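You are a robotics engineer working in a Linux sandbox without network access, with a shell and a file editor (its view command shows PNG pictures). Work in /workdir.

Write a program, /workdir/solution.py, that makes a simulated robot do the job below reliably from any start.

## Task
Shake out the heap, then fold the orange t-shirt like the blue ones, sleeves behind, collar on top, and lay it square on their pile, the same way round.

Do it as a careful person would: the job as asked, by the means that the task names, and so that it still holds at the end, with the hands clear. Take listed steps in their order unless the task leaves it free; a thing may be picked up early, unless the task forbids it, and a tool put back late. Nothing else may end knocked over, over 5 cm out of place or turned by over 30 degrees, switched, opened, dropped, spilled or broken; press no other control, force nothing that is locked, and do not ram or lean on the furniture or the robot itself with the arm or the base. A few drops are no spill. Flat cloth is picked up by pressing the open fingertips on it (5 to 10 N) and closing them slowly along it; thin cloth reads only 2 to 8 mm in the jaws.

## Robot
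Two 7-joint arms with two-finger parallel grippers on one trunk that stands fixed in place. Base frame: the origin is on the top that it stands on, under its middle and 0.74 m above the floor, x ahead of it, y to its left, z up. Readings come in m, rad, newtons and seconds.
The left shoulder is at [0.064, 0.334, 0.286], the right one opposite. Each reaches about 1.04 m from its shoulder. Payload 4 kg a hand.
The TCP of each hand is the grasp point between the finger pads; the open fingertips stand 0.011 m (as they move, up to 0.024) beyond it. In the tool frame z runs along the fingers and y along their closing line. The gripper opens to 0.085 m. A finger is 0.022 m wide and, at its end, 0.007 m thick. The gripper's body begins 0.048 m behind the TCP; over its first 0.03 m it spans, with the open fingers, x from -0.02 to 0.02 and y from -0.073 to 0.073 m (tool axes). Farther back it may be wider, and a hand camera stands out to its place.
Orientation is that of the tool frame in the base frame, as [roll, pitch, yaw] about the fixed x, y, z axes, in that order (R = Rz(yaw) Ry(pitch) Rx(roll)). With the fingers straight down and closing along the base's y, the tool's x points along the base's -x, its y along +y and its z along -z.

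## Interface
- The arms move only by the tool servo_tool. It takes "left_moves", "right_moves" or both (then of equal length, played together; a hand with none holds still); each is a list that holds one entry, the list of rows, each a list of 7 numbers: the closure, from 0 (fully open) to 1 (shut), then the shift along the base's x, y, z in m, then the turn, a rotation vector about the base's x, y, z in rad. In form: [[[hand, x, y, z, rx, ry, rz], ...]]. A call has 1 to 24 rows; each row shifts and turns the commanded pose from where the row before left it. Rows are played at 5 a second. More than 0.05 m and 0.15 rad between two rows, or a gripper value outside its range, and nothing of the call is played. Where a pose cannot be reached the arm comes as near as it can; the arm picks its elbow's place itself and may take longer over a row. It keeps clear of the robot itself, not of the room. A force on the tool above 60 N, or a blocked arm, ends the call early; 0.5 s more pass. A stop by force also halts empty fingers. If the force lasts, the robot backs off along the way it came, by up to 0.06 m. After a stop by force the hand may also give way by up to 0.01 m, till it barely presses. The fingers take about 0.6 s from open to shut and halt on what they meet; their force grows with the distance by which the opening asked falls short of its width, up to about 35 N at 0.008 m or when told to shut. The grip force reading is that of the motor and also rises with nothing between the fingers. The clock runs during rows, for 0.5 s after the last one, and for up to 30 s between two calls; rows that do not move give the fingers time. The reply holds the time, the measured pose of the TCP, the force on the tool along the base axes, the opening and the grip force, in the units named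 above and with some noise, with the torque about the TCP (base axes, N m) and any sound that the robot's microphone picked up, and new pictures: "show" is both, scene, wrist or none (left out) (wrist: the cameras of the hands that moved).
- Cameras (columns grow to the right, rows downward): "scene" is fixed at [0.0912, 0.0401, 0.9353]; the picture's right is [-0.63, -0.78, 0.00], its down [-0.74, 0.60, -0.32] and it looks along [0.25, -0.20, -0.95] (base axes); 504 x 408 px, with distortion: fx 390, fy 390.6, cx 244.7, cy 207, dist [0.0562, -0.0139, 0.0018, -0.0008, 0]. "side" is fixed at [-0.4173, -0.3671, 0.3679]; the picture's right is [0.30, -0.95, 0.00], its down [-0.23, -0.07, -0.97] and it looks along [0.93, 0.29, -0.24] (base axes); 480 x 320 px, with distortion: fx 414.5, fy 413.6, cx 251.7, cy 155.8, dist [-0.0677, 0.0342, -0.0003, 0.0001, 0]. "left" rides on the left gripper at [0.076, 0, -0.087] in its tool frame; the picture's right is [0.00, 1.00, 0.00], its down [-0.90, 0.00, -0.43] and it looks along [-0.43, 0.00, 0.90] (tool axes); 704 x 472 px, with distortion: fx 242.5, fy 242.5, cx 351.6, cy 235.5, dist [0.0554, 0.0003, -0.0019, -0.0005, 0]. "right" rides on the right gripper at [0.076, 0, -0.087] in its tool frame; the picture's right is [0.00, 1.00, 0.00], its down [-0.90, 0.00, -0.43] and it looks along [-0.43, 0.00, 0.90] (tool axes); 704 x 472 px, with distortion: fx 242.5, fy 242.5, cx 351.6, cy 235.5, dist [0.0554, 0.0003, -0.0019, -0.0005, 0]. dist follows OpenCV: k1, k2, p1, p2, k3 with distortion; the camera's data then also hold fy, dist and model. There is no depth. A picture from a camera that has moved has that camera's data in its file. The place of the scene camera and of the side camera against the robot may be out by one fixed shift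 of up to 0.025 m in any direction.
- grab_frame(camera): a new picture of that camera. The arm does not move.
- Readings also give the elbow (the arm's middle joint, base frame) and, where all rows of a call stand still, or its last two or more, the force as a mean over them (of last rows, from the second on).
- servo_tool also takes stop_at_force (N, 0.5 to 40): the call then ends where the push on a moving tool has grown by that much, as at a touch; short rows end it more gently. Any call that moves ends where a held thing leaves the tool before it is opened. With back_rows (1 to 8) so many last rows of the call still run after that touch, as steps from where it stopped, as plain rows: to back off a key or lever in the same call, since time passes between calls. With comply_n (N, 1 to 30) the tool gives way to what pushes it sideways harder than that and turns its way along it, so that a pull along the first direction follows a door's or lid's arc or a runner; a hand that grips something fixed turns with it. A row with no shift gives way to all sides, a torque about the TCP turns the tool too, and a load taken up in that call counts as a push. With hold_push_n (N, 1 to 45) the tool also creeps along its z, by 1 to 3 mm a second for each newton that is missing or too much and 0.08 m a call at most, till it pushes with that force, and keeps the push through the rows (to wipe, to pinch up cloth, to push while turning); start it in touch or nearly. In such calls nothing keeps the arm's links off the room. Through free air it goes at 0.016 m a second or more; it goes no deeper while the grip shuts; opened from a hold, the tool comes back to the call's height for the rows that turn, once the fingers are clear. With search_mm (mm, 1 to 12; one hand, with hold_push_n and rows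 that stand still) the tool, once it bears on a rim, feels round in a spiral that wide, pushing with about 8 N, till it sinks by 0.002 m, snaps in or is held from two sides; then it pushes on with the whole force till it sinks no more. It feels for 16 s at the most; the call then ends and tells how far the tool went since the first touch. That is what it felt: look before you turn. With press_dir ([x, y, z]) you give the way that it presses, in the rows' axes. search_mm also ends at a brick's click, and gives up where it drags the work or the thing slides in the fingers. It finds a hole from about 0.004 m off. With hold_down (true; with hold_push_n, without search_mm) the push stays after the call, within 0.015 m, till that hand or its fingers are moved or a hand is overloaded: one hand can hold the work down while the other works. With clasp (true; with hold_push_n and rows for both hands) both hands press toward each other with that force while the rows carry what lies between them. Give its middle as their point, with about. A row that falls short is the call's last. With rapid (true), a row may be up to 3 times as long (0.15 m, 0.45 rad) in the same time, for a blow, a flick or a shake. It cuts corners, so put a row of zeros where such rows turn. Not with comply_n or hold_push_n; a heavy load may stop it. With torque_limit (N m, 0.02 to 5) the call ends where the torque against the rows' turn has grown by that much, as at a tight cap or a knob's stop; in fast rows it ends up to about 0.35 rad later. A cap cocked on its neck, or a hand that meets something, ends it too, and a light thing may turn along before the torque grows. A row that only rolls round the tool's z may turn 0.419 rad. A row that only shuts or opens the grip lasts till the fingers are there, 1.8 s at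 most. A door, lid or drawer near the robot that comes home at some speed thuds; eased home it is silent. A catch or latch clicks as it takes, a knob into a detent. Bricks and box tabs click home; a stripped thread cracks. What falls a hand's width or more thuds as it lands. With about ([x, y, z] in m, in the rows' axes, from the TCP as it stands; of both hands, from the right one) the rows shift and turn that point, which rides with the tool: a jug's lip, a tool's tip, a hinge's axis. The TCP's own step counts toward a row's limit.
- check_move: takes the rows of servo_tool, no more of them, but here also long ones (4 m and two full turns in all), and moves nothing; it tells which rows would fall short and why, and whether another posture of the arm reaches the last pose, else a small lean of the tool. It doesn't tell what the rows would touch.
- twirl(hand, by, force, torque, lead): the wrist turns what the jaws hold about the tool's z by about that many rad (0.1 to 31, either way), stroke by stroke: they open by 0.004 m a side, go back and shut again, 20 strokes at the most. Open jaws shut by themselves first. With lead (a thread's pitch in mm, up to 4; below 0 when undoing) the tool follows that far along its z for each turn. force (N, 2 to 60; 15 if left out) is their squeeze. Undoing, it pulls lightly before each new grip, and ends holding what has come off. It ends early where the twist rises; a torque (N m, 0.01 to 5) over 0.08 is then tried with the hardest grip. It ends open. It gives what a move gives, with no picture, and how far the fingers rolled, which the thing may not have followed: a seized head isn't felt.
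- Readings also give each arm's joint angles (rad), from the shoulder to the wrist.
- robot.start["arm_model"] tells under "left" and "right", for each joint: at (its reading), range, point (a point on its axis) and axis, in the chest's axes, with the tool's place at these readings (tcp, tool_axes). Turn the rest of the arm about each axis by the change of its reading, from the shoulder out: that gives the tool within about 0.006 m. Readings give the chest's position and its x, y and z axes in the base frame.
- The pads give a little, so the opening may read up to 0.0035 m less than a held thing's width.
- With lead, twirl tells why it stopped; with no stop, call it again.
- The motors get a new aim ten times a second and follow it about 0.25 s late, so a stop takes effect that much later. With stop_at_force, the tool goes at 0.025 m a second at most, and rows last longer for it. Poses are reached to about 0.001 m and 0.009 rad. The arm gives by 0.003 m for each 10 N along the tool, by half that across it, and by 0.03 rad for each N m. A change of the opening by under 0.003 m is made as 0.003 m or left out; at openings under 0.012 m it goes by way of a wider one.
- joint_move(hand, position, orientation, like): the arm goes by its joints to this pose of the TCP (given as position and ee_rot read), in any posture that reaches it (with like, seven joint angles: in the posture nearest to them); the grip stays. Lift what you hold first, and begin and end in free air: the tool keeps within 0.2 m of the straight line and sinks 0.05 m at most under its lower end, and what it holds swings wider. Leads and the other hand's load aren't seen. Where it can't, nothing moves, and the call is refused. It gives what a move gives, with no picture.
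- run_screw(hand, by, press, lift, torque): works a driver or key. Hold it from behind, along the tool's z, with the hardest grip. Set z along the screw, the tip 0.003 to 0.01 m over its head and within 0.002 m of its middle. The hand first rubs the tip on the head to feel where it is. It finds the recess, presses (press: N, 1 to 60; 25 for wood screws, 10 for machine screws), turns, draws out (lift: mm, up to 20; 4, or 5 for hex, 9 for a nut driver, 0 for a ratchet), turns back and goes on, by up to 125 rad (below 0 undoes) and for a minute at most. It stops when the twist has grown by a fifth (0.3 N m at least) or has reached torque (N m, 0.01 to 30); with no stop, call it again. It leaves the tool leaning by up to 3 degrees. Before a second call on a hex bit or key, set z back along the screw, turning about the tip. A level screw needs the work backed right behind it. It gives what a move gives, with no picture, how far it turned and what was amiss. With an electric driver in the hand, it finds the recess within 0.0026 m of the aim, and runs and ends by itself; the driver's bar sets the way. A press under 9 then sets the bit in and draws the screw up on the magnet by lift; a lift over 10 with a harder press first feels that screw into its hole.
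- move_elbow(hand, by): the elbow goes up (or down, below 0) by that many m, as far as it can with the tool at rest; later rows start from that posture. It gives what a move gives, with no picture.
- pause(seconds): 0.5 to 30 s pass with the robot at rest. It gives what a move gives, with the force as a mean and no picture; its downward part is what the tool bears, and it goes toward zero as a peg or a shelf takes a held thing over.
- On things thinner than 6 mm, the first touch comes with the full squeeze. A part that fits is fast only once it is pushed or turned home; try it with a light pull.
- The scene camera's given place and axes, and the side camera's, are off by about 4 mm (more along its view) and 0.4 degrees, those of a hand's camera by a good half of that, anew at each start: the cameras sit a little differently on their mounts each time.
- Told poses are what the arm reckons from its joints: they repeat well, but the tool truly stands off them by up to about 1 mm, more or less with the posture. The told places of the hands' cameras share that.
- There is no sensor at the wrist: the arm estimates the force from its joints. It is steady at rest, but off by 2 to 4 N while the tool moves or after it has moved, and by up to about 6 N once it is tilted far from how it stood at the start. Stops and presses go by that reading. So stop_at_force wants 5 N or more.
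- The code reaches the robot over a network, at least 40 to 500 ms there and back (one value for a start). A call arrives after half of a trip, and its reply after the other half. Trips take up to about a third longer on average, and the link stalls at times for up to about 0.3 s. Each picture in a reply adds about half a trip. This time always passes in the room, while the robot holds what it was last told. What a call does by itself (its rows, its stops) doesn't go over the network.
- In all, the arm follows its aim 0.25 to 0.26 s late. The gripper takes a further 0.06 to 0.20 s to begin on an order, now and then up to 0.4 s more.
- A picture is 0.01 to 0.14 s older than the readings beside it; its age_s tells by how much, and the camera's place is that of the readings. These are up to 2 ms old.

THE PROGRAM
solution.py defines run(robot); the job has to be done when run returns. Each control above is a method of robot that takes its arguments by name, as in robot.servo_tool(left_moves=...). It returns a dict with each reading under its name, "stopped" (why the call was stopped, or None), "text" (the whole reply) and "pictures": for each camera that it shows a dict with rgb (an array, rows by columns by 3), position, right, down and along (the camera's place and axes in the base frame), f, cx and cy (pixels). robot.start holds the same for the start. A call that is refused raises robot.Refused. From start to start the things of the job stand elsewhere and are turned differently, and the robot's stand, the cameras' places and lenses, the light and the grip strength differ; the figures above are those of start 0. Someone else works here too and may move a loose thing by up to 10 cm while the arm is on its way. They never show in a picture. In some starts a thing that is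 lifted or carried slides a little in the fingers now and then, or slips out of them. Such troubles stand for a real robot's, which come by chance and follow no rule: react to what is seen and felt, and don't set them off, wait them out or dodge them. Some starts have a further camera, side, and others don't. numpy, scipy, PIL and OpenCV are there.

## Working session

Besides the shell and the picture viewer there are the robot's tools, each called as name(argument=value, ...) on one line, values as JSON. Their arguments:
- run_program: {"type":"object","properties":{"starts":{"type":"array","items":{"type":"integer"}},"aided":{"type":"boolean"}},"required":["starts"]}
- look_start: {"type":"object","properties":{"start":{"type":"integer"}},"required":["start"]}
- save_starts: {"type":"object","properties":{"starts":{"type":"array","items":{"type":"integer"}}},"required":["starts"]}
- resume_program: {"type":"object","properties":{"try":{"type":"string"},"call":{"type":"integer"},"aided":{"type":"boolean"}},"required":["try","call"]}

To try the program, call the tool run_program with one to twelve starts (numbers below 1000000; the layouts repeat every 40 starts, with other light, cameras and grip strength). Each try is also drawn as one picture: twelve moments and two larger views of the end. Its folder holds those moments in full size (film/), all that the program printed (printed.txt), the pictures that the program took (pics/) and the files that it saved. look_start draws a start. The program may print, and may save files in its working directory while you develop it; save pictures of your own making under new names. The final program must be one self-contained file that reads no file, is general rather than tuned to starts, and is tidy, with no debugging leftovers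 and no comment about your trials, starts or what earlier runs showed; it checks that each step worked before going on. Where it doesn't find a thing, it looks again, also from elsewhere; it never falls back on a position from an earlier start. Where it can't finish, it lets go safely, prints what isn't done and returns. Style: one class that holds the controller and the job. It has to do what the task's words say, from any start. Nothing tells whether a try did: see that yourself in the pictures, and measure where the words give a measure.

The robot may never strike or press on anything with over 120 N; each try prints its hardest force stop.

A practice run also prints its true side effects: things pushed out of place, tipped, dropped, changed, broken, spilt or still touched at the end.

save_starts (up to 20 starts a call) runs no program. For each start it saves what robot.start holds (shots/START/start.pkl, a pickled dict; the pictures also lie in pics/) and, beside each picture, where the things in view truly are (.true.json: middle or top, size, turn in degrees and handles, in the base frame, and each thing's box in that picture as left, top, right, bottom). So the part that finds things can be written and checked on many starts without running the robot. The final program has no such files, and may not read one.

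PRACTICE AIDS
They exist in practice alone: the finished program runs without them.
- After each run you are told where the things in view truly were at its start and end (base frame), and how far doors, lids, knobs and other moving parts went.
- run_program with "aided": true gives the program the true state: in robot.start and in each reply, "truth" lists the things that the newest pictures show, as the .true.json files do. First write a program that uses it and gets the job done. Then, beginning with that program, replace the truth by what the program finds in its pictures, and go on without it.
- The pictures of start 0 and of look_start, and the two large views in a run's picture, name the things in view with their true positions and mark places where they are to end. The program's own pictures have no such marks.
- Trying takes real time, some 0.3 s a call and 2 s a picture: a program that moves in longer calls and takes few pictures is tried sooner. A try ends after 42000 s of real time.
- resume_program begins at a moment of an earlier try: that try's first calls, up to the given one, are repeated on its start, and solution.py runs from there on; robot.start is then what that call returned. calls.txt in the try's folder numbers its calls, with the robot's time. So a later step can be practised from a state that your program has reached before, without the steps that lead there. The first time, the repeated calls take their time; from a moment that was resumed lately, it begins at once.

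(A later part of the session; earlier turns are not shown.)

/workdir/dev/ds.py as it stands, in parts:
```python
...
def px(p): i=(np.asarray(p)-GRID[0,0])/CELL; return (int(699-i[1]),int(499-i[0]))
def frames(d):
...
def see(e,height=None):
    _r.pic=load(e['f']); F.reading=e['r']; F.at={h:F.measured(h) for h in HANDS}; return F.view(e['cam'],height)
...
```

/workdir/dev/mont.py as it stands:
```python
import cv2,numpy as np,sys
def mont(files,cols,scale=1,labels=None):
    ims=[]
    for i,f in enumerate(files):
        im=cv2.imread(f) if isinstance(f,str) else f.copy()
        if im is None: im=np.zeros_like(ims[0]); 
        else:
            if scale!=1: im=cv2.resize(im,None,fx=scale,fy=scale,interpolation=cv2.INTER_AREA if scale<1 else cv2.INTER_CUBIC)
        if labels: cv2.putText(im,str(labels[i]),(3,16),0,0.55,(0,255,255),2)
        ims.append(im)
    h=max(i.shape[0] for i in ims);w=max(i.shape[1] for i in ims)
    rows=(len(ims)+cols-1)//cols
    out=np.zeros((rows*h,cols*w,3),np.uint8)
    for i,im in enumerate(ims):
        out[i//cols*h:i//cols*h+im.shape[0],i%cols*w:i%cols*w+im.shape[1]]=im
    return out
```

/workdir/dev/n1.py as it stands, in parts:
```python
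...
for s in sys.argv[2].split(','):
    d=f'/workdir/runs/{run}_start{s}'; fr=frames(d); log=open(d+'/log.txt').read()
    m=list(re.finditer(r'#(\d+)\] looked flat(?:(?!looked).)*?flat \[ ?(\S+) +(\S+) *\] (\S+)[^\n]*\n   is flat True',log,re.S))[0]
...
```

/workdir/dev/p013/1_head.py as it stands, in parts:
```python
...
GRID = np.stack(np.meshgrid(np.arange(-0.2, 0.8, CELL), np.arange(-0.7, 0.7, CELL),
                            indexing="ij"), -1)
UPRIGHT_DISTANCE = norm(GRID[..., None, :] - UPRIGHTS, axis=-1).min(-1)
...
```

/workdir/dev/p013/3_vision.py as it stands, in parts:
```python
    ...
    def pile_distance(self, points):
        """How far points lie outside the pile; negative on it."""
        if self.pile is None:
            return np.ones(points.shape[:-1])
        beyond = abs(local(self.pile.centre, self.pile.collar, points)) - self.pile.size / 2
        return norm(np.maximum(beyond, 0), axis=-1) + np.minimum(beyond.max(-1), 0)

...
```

View /workdir/v/b.png

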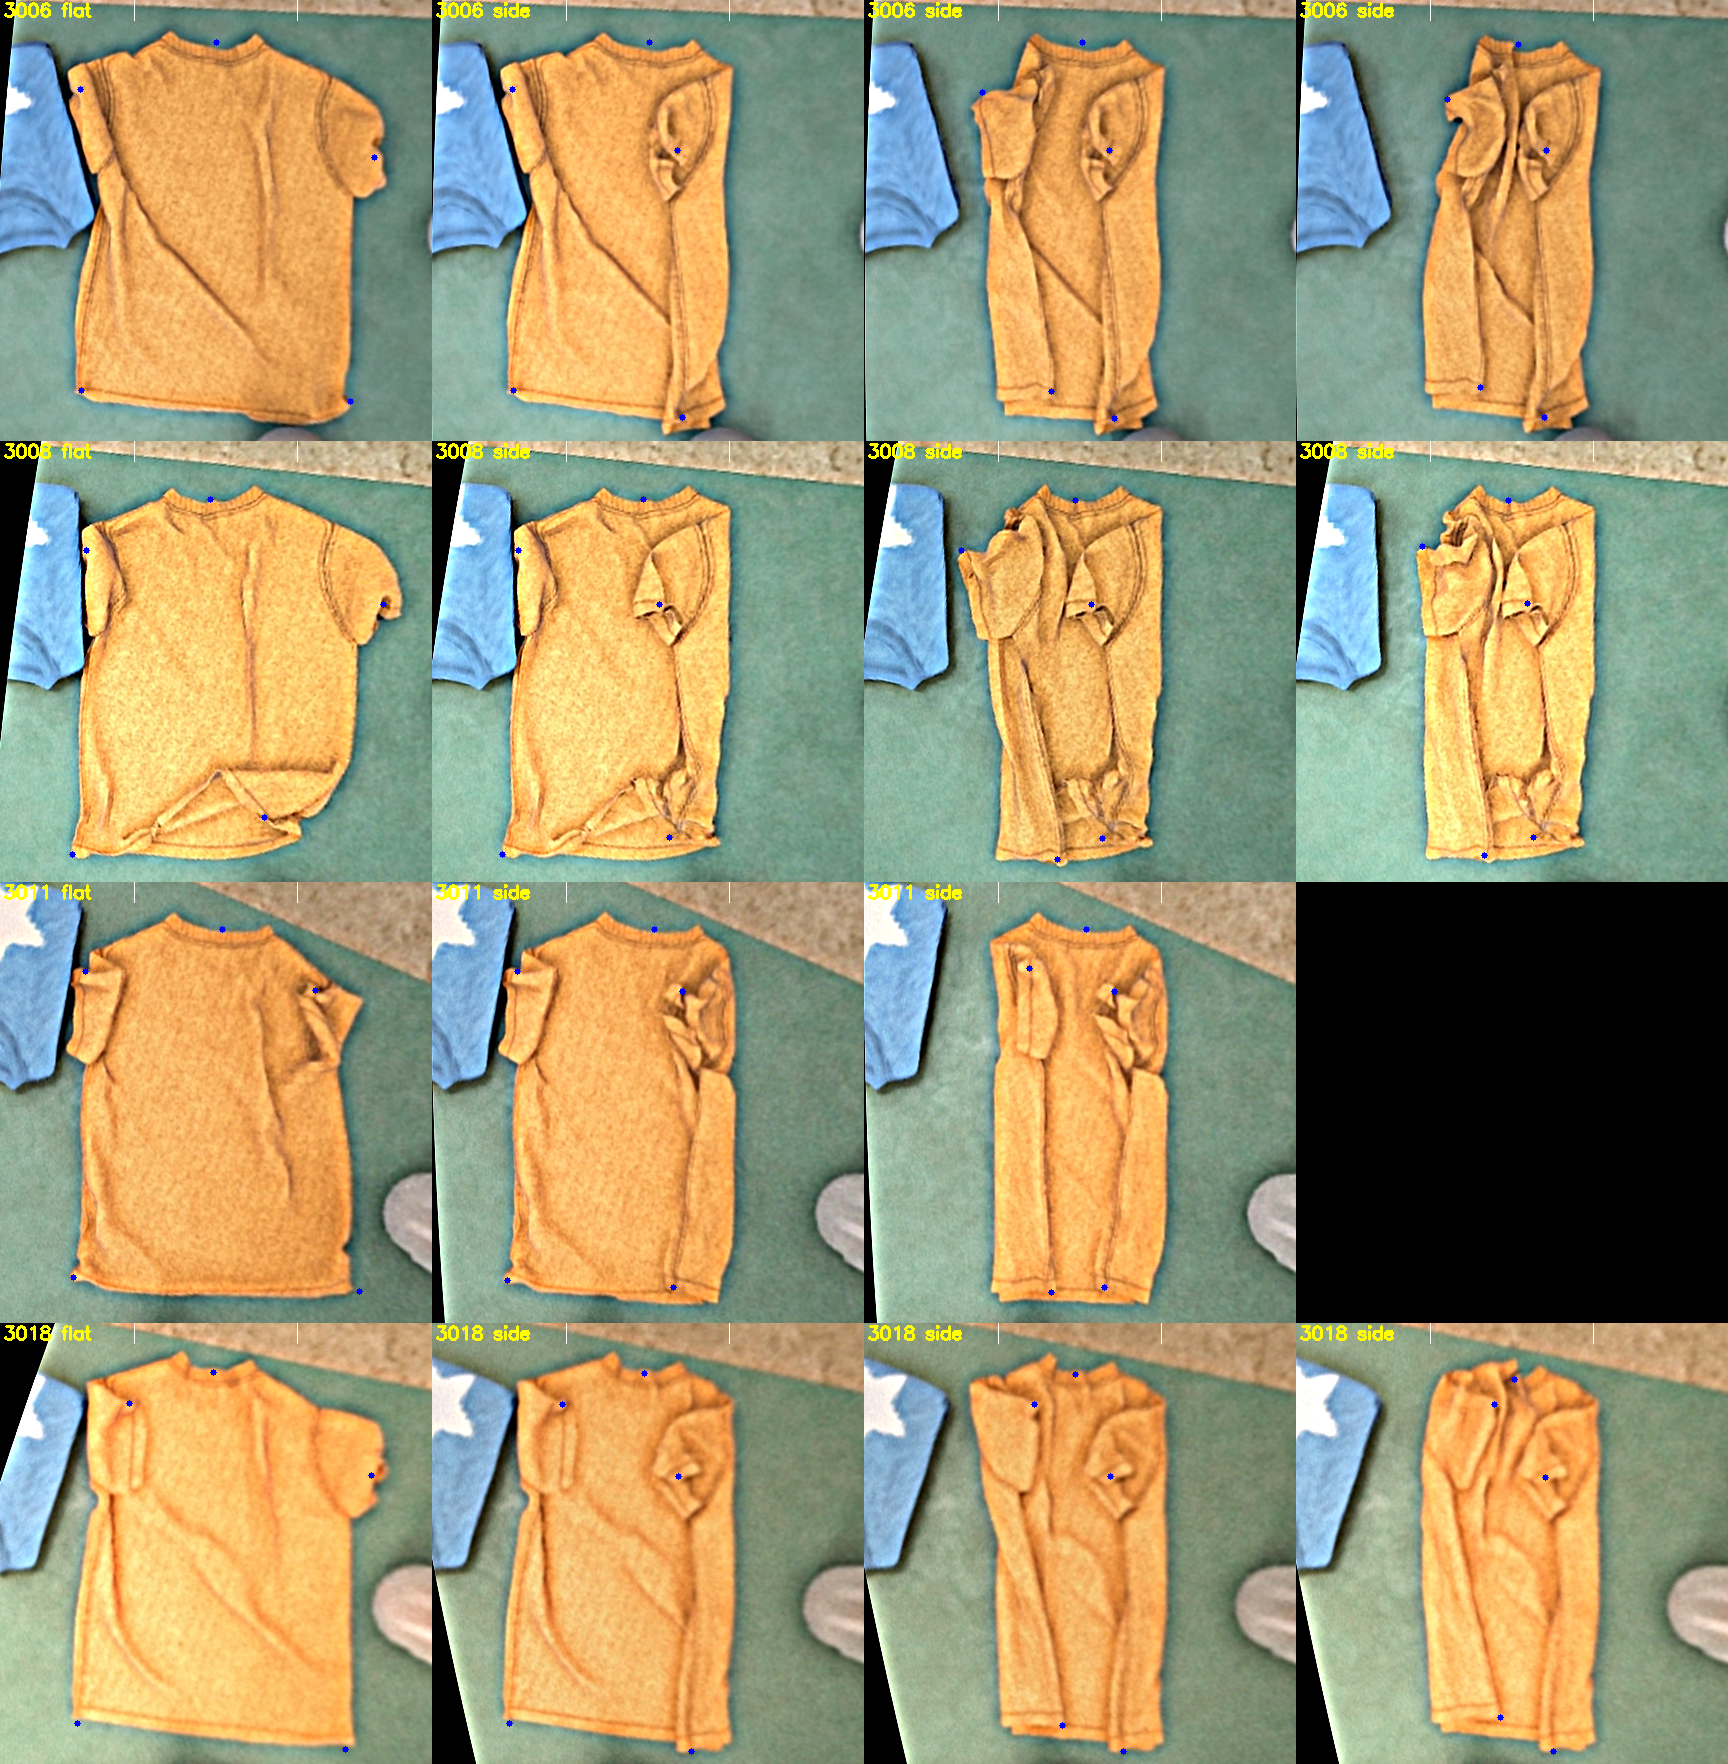

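View /workdir/v/a.png

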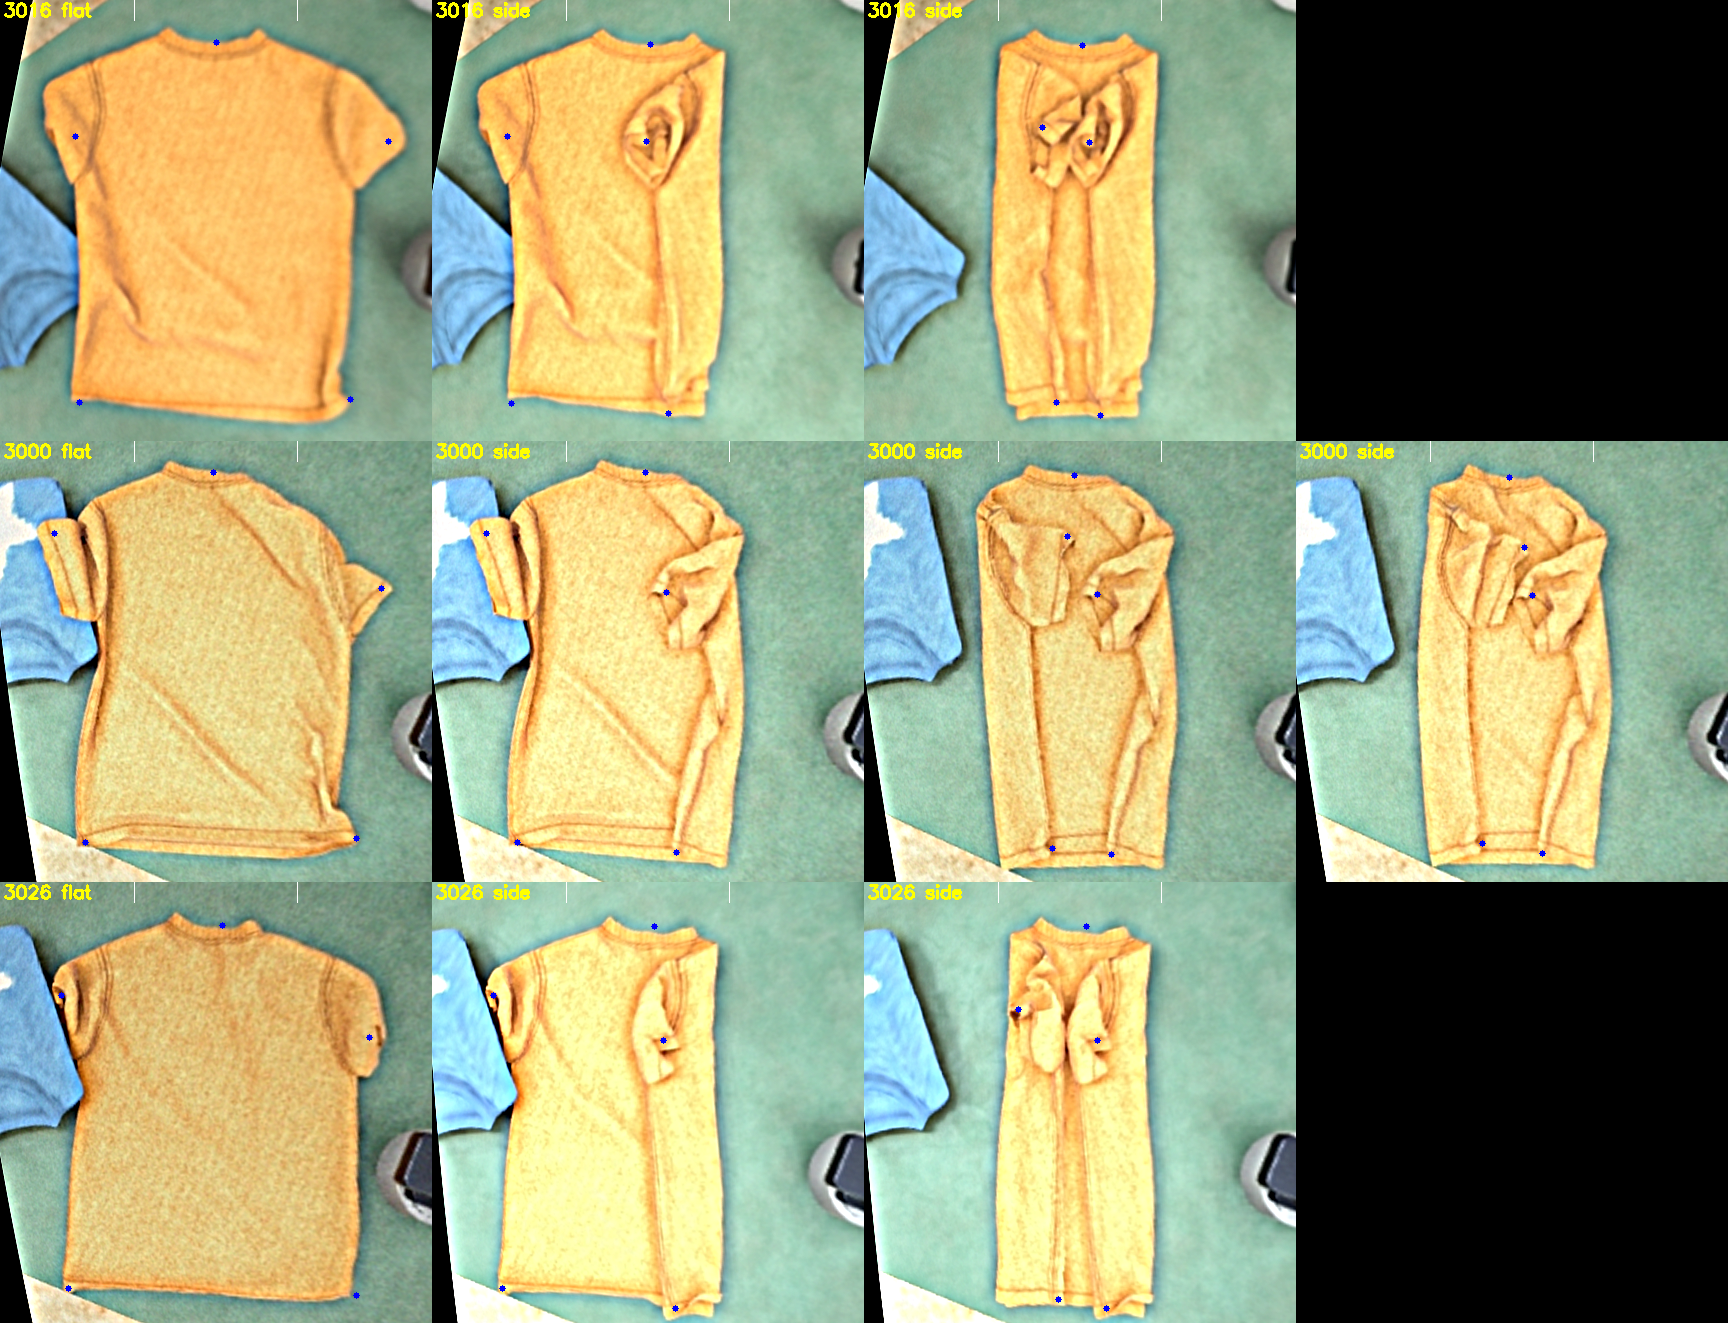

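```bash
cd /workdir; python3 dev/sh2.py 013 'm\d+_(heap|rope|flap|diam|sleeves|flat|swap|again)' a 3003,3005,3017,3021,3036,3008 0.42 12 2>&1 | tail -3; grep -B12 -A3 SETBACK runs/013_start3006/log.txt | cut -c1-330; for s in 3017 3036 3021 3008 3000 3005; do echo $s $(grep -oE "diameter [0-9.]+|LAY \w+" runs/013_start$s/log.txt | sed 's/diameter //;s/LAY //' | tr '\n' ' '); done
```

```text
    joint_move left [-0.2  0.1  0.3  1.7 -0.   1.4  0.6] -> [-0.5  0.1  0.1  1.7 -0.   1.4  0.5] 1.8
[154s 3291 #71] looked sleeves l [0.36, 0.5, 0.329] F[0.5, -0.5, 0.0] w0.0852 r [0.256, -0.158, 0.462] F[-0.1, -0.3, 1.4] w0.0852
   truth {'own_corners': [[0.348, -0.364, 0.002], [0.088, -0.216, 0.012], [0.169, 0.1, 0.013], [0.509, -0.168, 0.011]], 'neck': [0.309, -0.084, 0.002], 'lies_open': 0.7, 'top_z': 0.038} area 0.105 star 0.0
   shape 0.95 None corners True cuffs True
   offers [('rope', 200), ('rope', 203), ('rope', 204), ('rope', 271), ('rope', 271), ('diam', 150), ('sleeves', 85), ('flat', 0), ('swap', 35)] diameter 0.499
   plan 21.5 (102.6s) [[0.113, -0.208], [0.316, -0.331]] {'l': [0.11, -0.21, 0.03, -0.55, -0.1, 0.06], 'r': [0.32, -0.33, 0.03, -0.55, 0.1, -0.06]} ([0.14, 0.0], 135, -1)
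  LAY flat 21.5 ([0.14, 0.0], 135, -1)
    joint_move left [ 1.3  0.6 -0.4  1.6  0.4  1.  -1.3] -> [ 1.6  0.5  0.1  1.6  0.1  1.  -1. ] 3.1
    joint_move right [ 0.2  0.1  0.5  2.2 -0.1  1.  -0.1] -> [-0.3  0.1  0.   2.1 -0.   1.  -0.2] 2.2
    short row: left 2 (row 2: the arm would meet the other arm; short by 0.012 m and 0.0 rad) [1.581, 0.679, 0.052, 1.475, 0.084, 0.929, -1.047]
    SHORT left 0.011 0.0 [ 0.1  -0.22  0.12 -0.55 -0.1   0.06  0.04] [1.581, 0.679, 0.052, 1.475, 0.084, 0.929, -1.047]
    short row: left 2 (row 2: the arm would meet the robot's body; short by 0.019 m and 0.0 rad) [1.581, 0.749, 0.054, 1.504, 0.087, 0.827, -1.056]
[198s 3510 #78] SETBACK an arm cannot go that way l [0.102, -0.22, 0.088] F[-0.5, -0.6, 0.2] w0.0356 r [0.309, -0.348, 0.07] F[-0.7, 0.3, 2.2] w0.0356
    short row: left 2 (row 2: the arm would meet the other arm; short by 0.005 m and 0.0 rad) [1.58, 0.726, 0.052, 1.491, 0.086, 0.862, -1.052]
    short row: left 1 (row 1: the arm would meet the other arm; short by 0.03 m and 0.0 rad) [1.58, 0.721, 0.052, 1.485, 0.086, 0.873, -1.051]
    joint_move left [-0.   0.1  0.5  1.7 -0.   1.4  0.6] -> [-0.5  0.1  0.   1.7  0.   1.4  0.5] 2.4
3017 0.241 rope 0.415 rope 0.394 flap 0.398 rope 0.434 rope 0.406 flap 0.407 rope 0.498 diam 0.51 sleeves 0.505 flat
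3036 0.241 rope 0.415 rope 0.426 flap 0.376 rope 0.418 flap 0.293 rope 0.423 flap 0.495 diam 0.517 sleeves
3021 0.264 rope 0.444 diam 0.453 rope 0.419 flap 0.379 rope 0.426 flap 0.409 rope 0.395 flap 0.448 diam 0.465 diam
3008 0.241 rope 0.434 rope 0.425 flap 0.328 rope 0.41 flap 0.48 diam 0.484 sleeves 0.483 flat
3000 0.242 rope 0.42 rope 0.419 flap 0.437 rope 0.465 diam 0.497 sleeves 0.513 flat 0.509 swap 0.473 flat
3005 0.242 rope 0.424 rope 0.421 rope 0.45 diam 0.485 sleeves 0.442 rope 0.42 flap 0.495 diam 0.512 sleeves 0.5 swap
```

View /workdir/v/a.png

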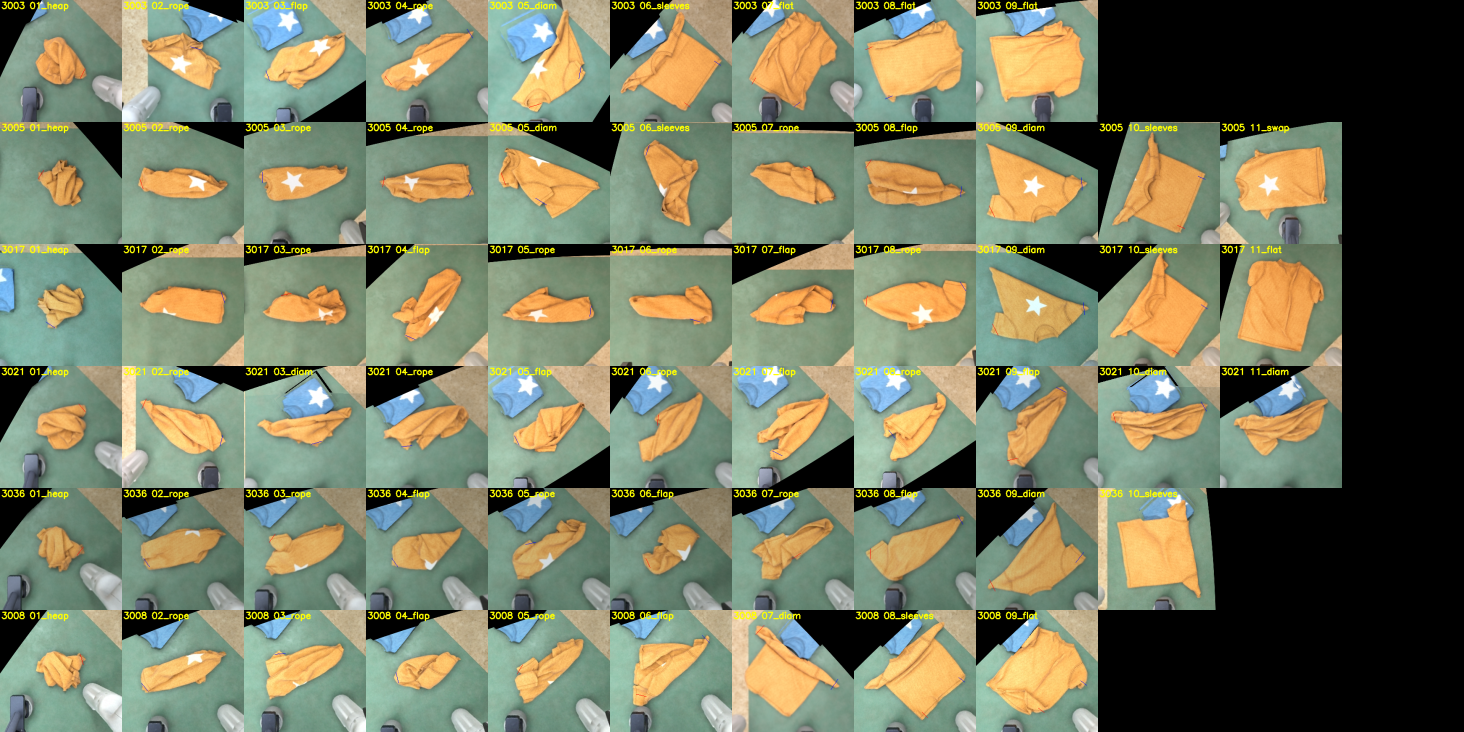

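```bash
cd /workdir/dev; cat > n2.py <<'EOF'
"""all hem lays with the table, large"""
from ds import *
T=[]
for rs in sys.argv[1].split(','):
    d='/workdir/runs/'+rs.replace('/','_start'); fr=frames(d)
    for e in [e for e in fr if e['tag']=='flat']:
        v=see(e); im=v.rgb[...,::-1].copy(); im=np.uint8(np.clip(im+1.2*(im-cv2.GaussianBlur(im.astype('f4'),(0,0),4)),0,255)); im[abs(F.edge_distance)<.0015]=(0,0,255)
        im[abs(UPRIGHT_DISTANCE-.046)<.001]=(255,255,0); im[abs(F.pile_distance(GRID))<.001]=(255,255,255)
        im=im[::-1,::-1].copy()
        if e['truth']:
            for p in e['truth']['own_corners']+[e['truth']['neck']]: cv2.circle(im,px(p[:2]),2,(255,0,0),-1)
        im=cv2.resize(im[90:440,170:580],None,fx=1.5,fy=1.5,interpolation=cv2.INTER_CUBIC); cv2.putText(im,rs,(3,20),0,.7,(0,255,255),2); T.append(im)
cv2.imwrite('/workdir/v/a.png',mont(T,3,1))
EOF
python3 n2.py 013/3003,013/3008,013/3018,013/3026
```

```text
(no output)
```

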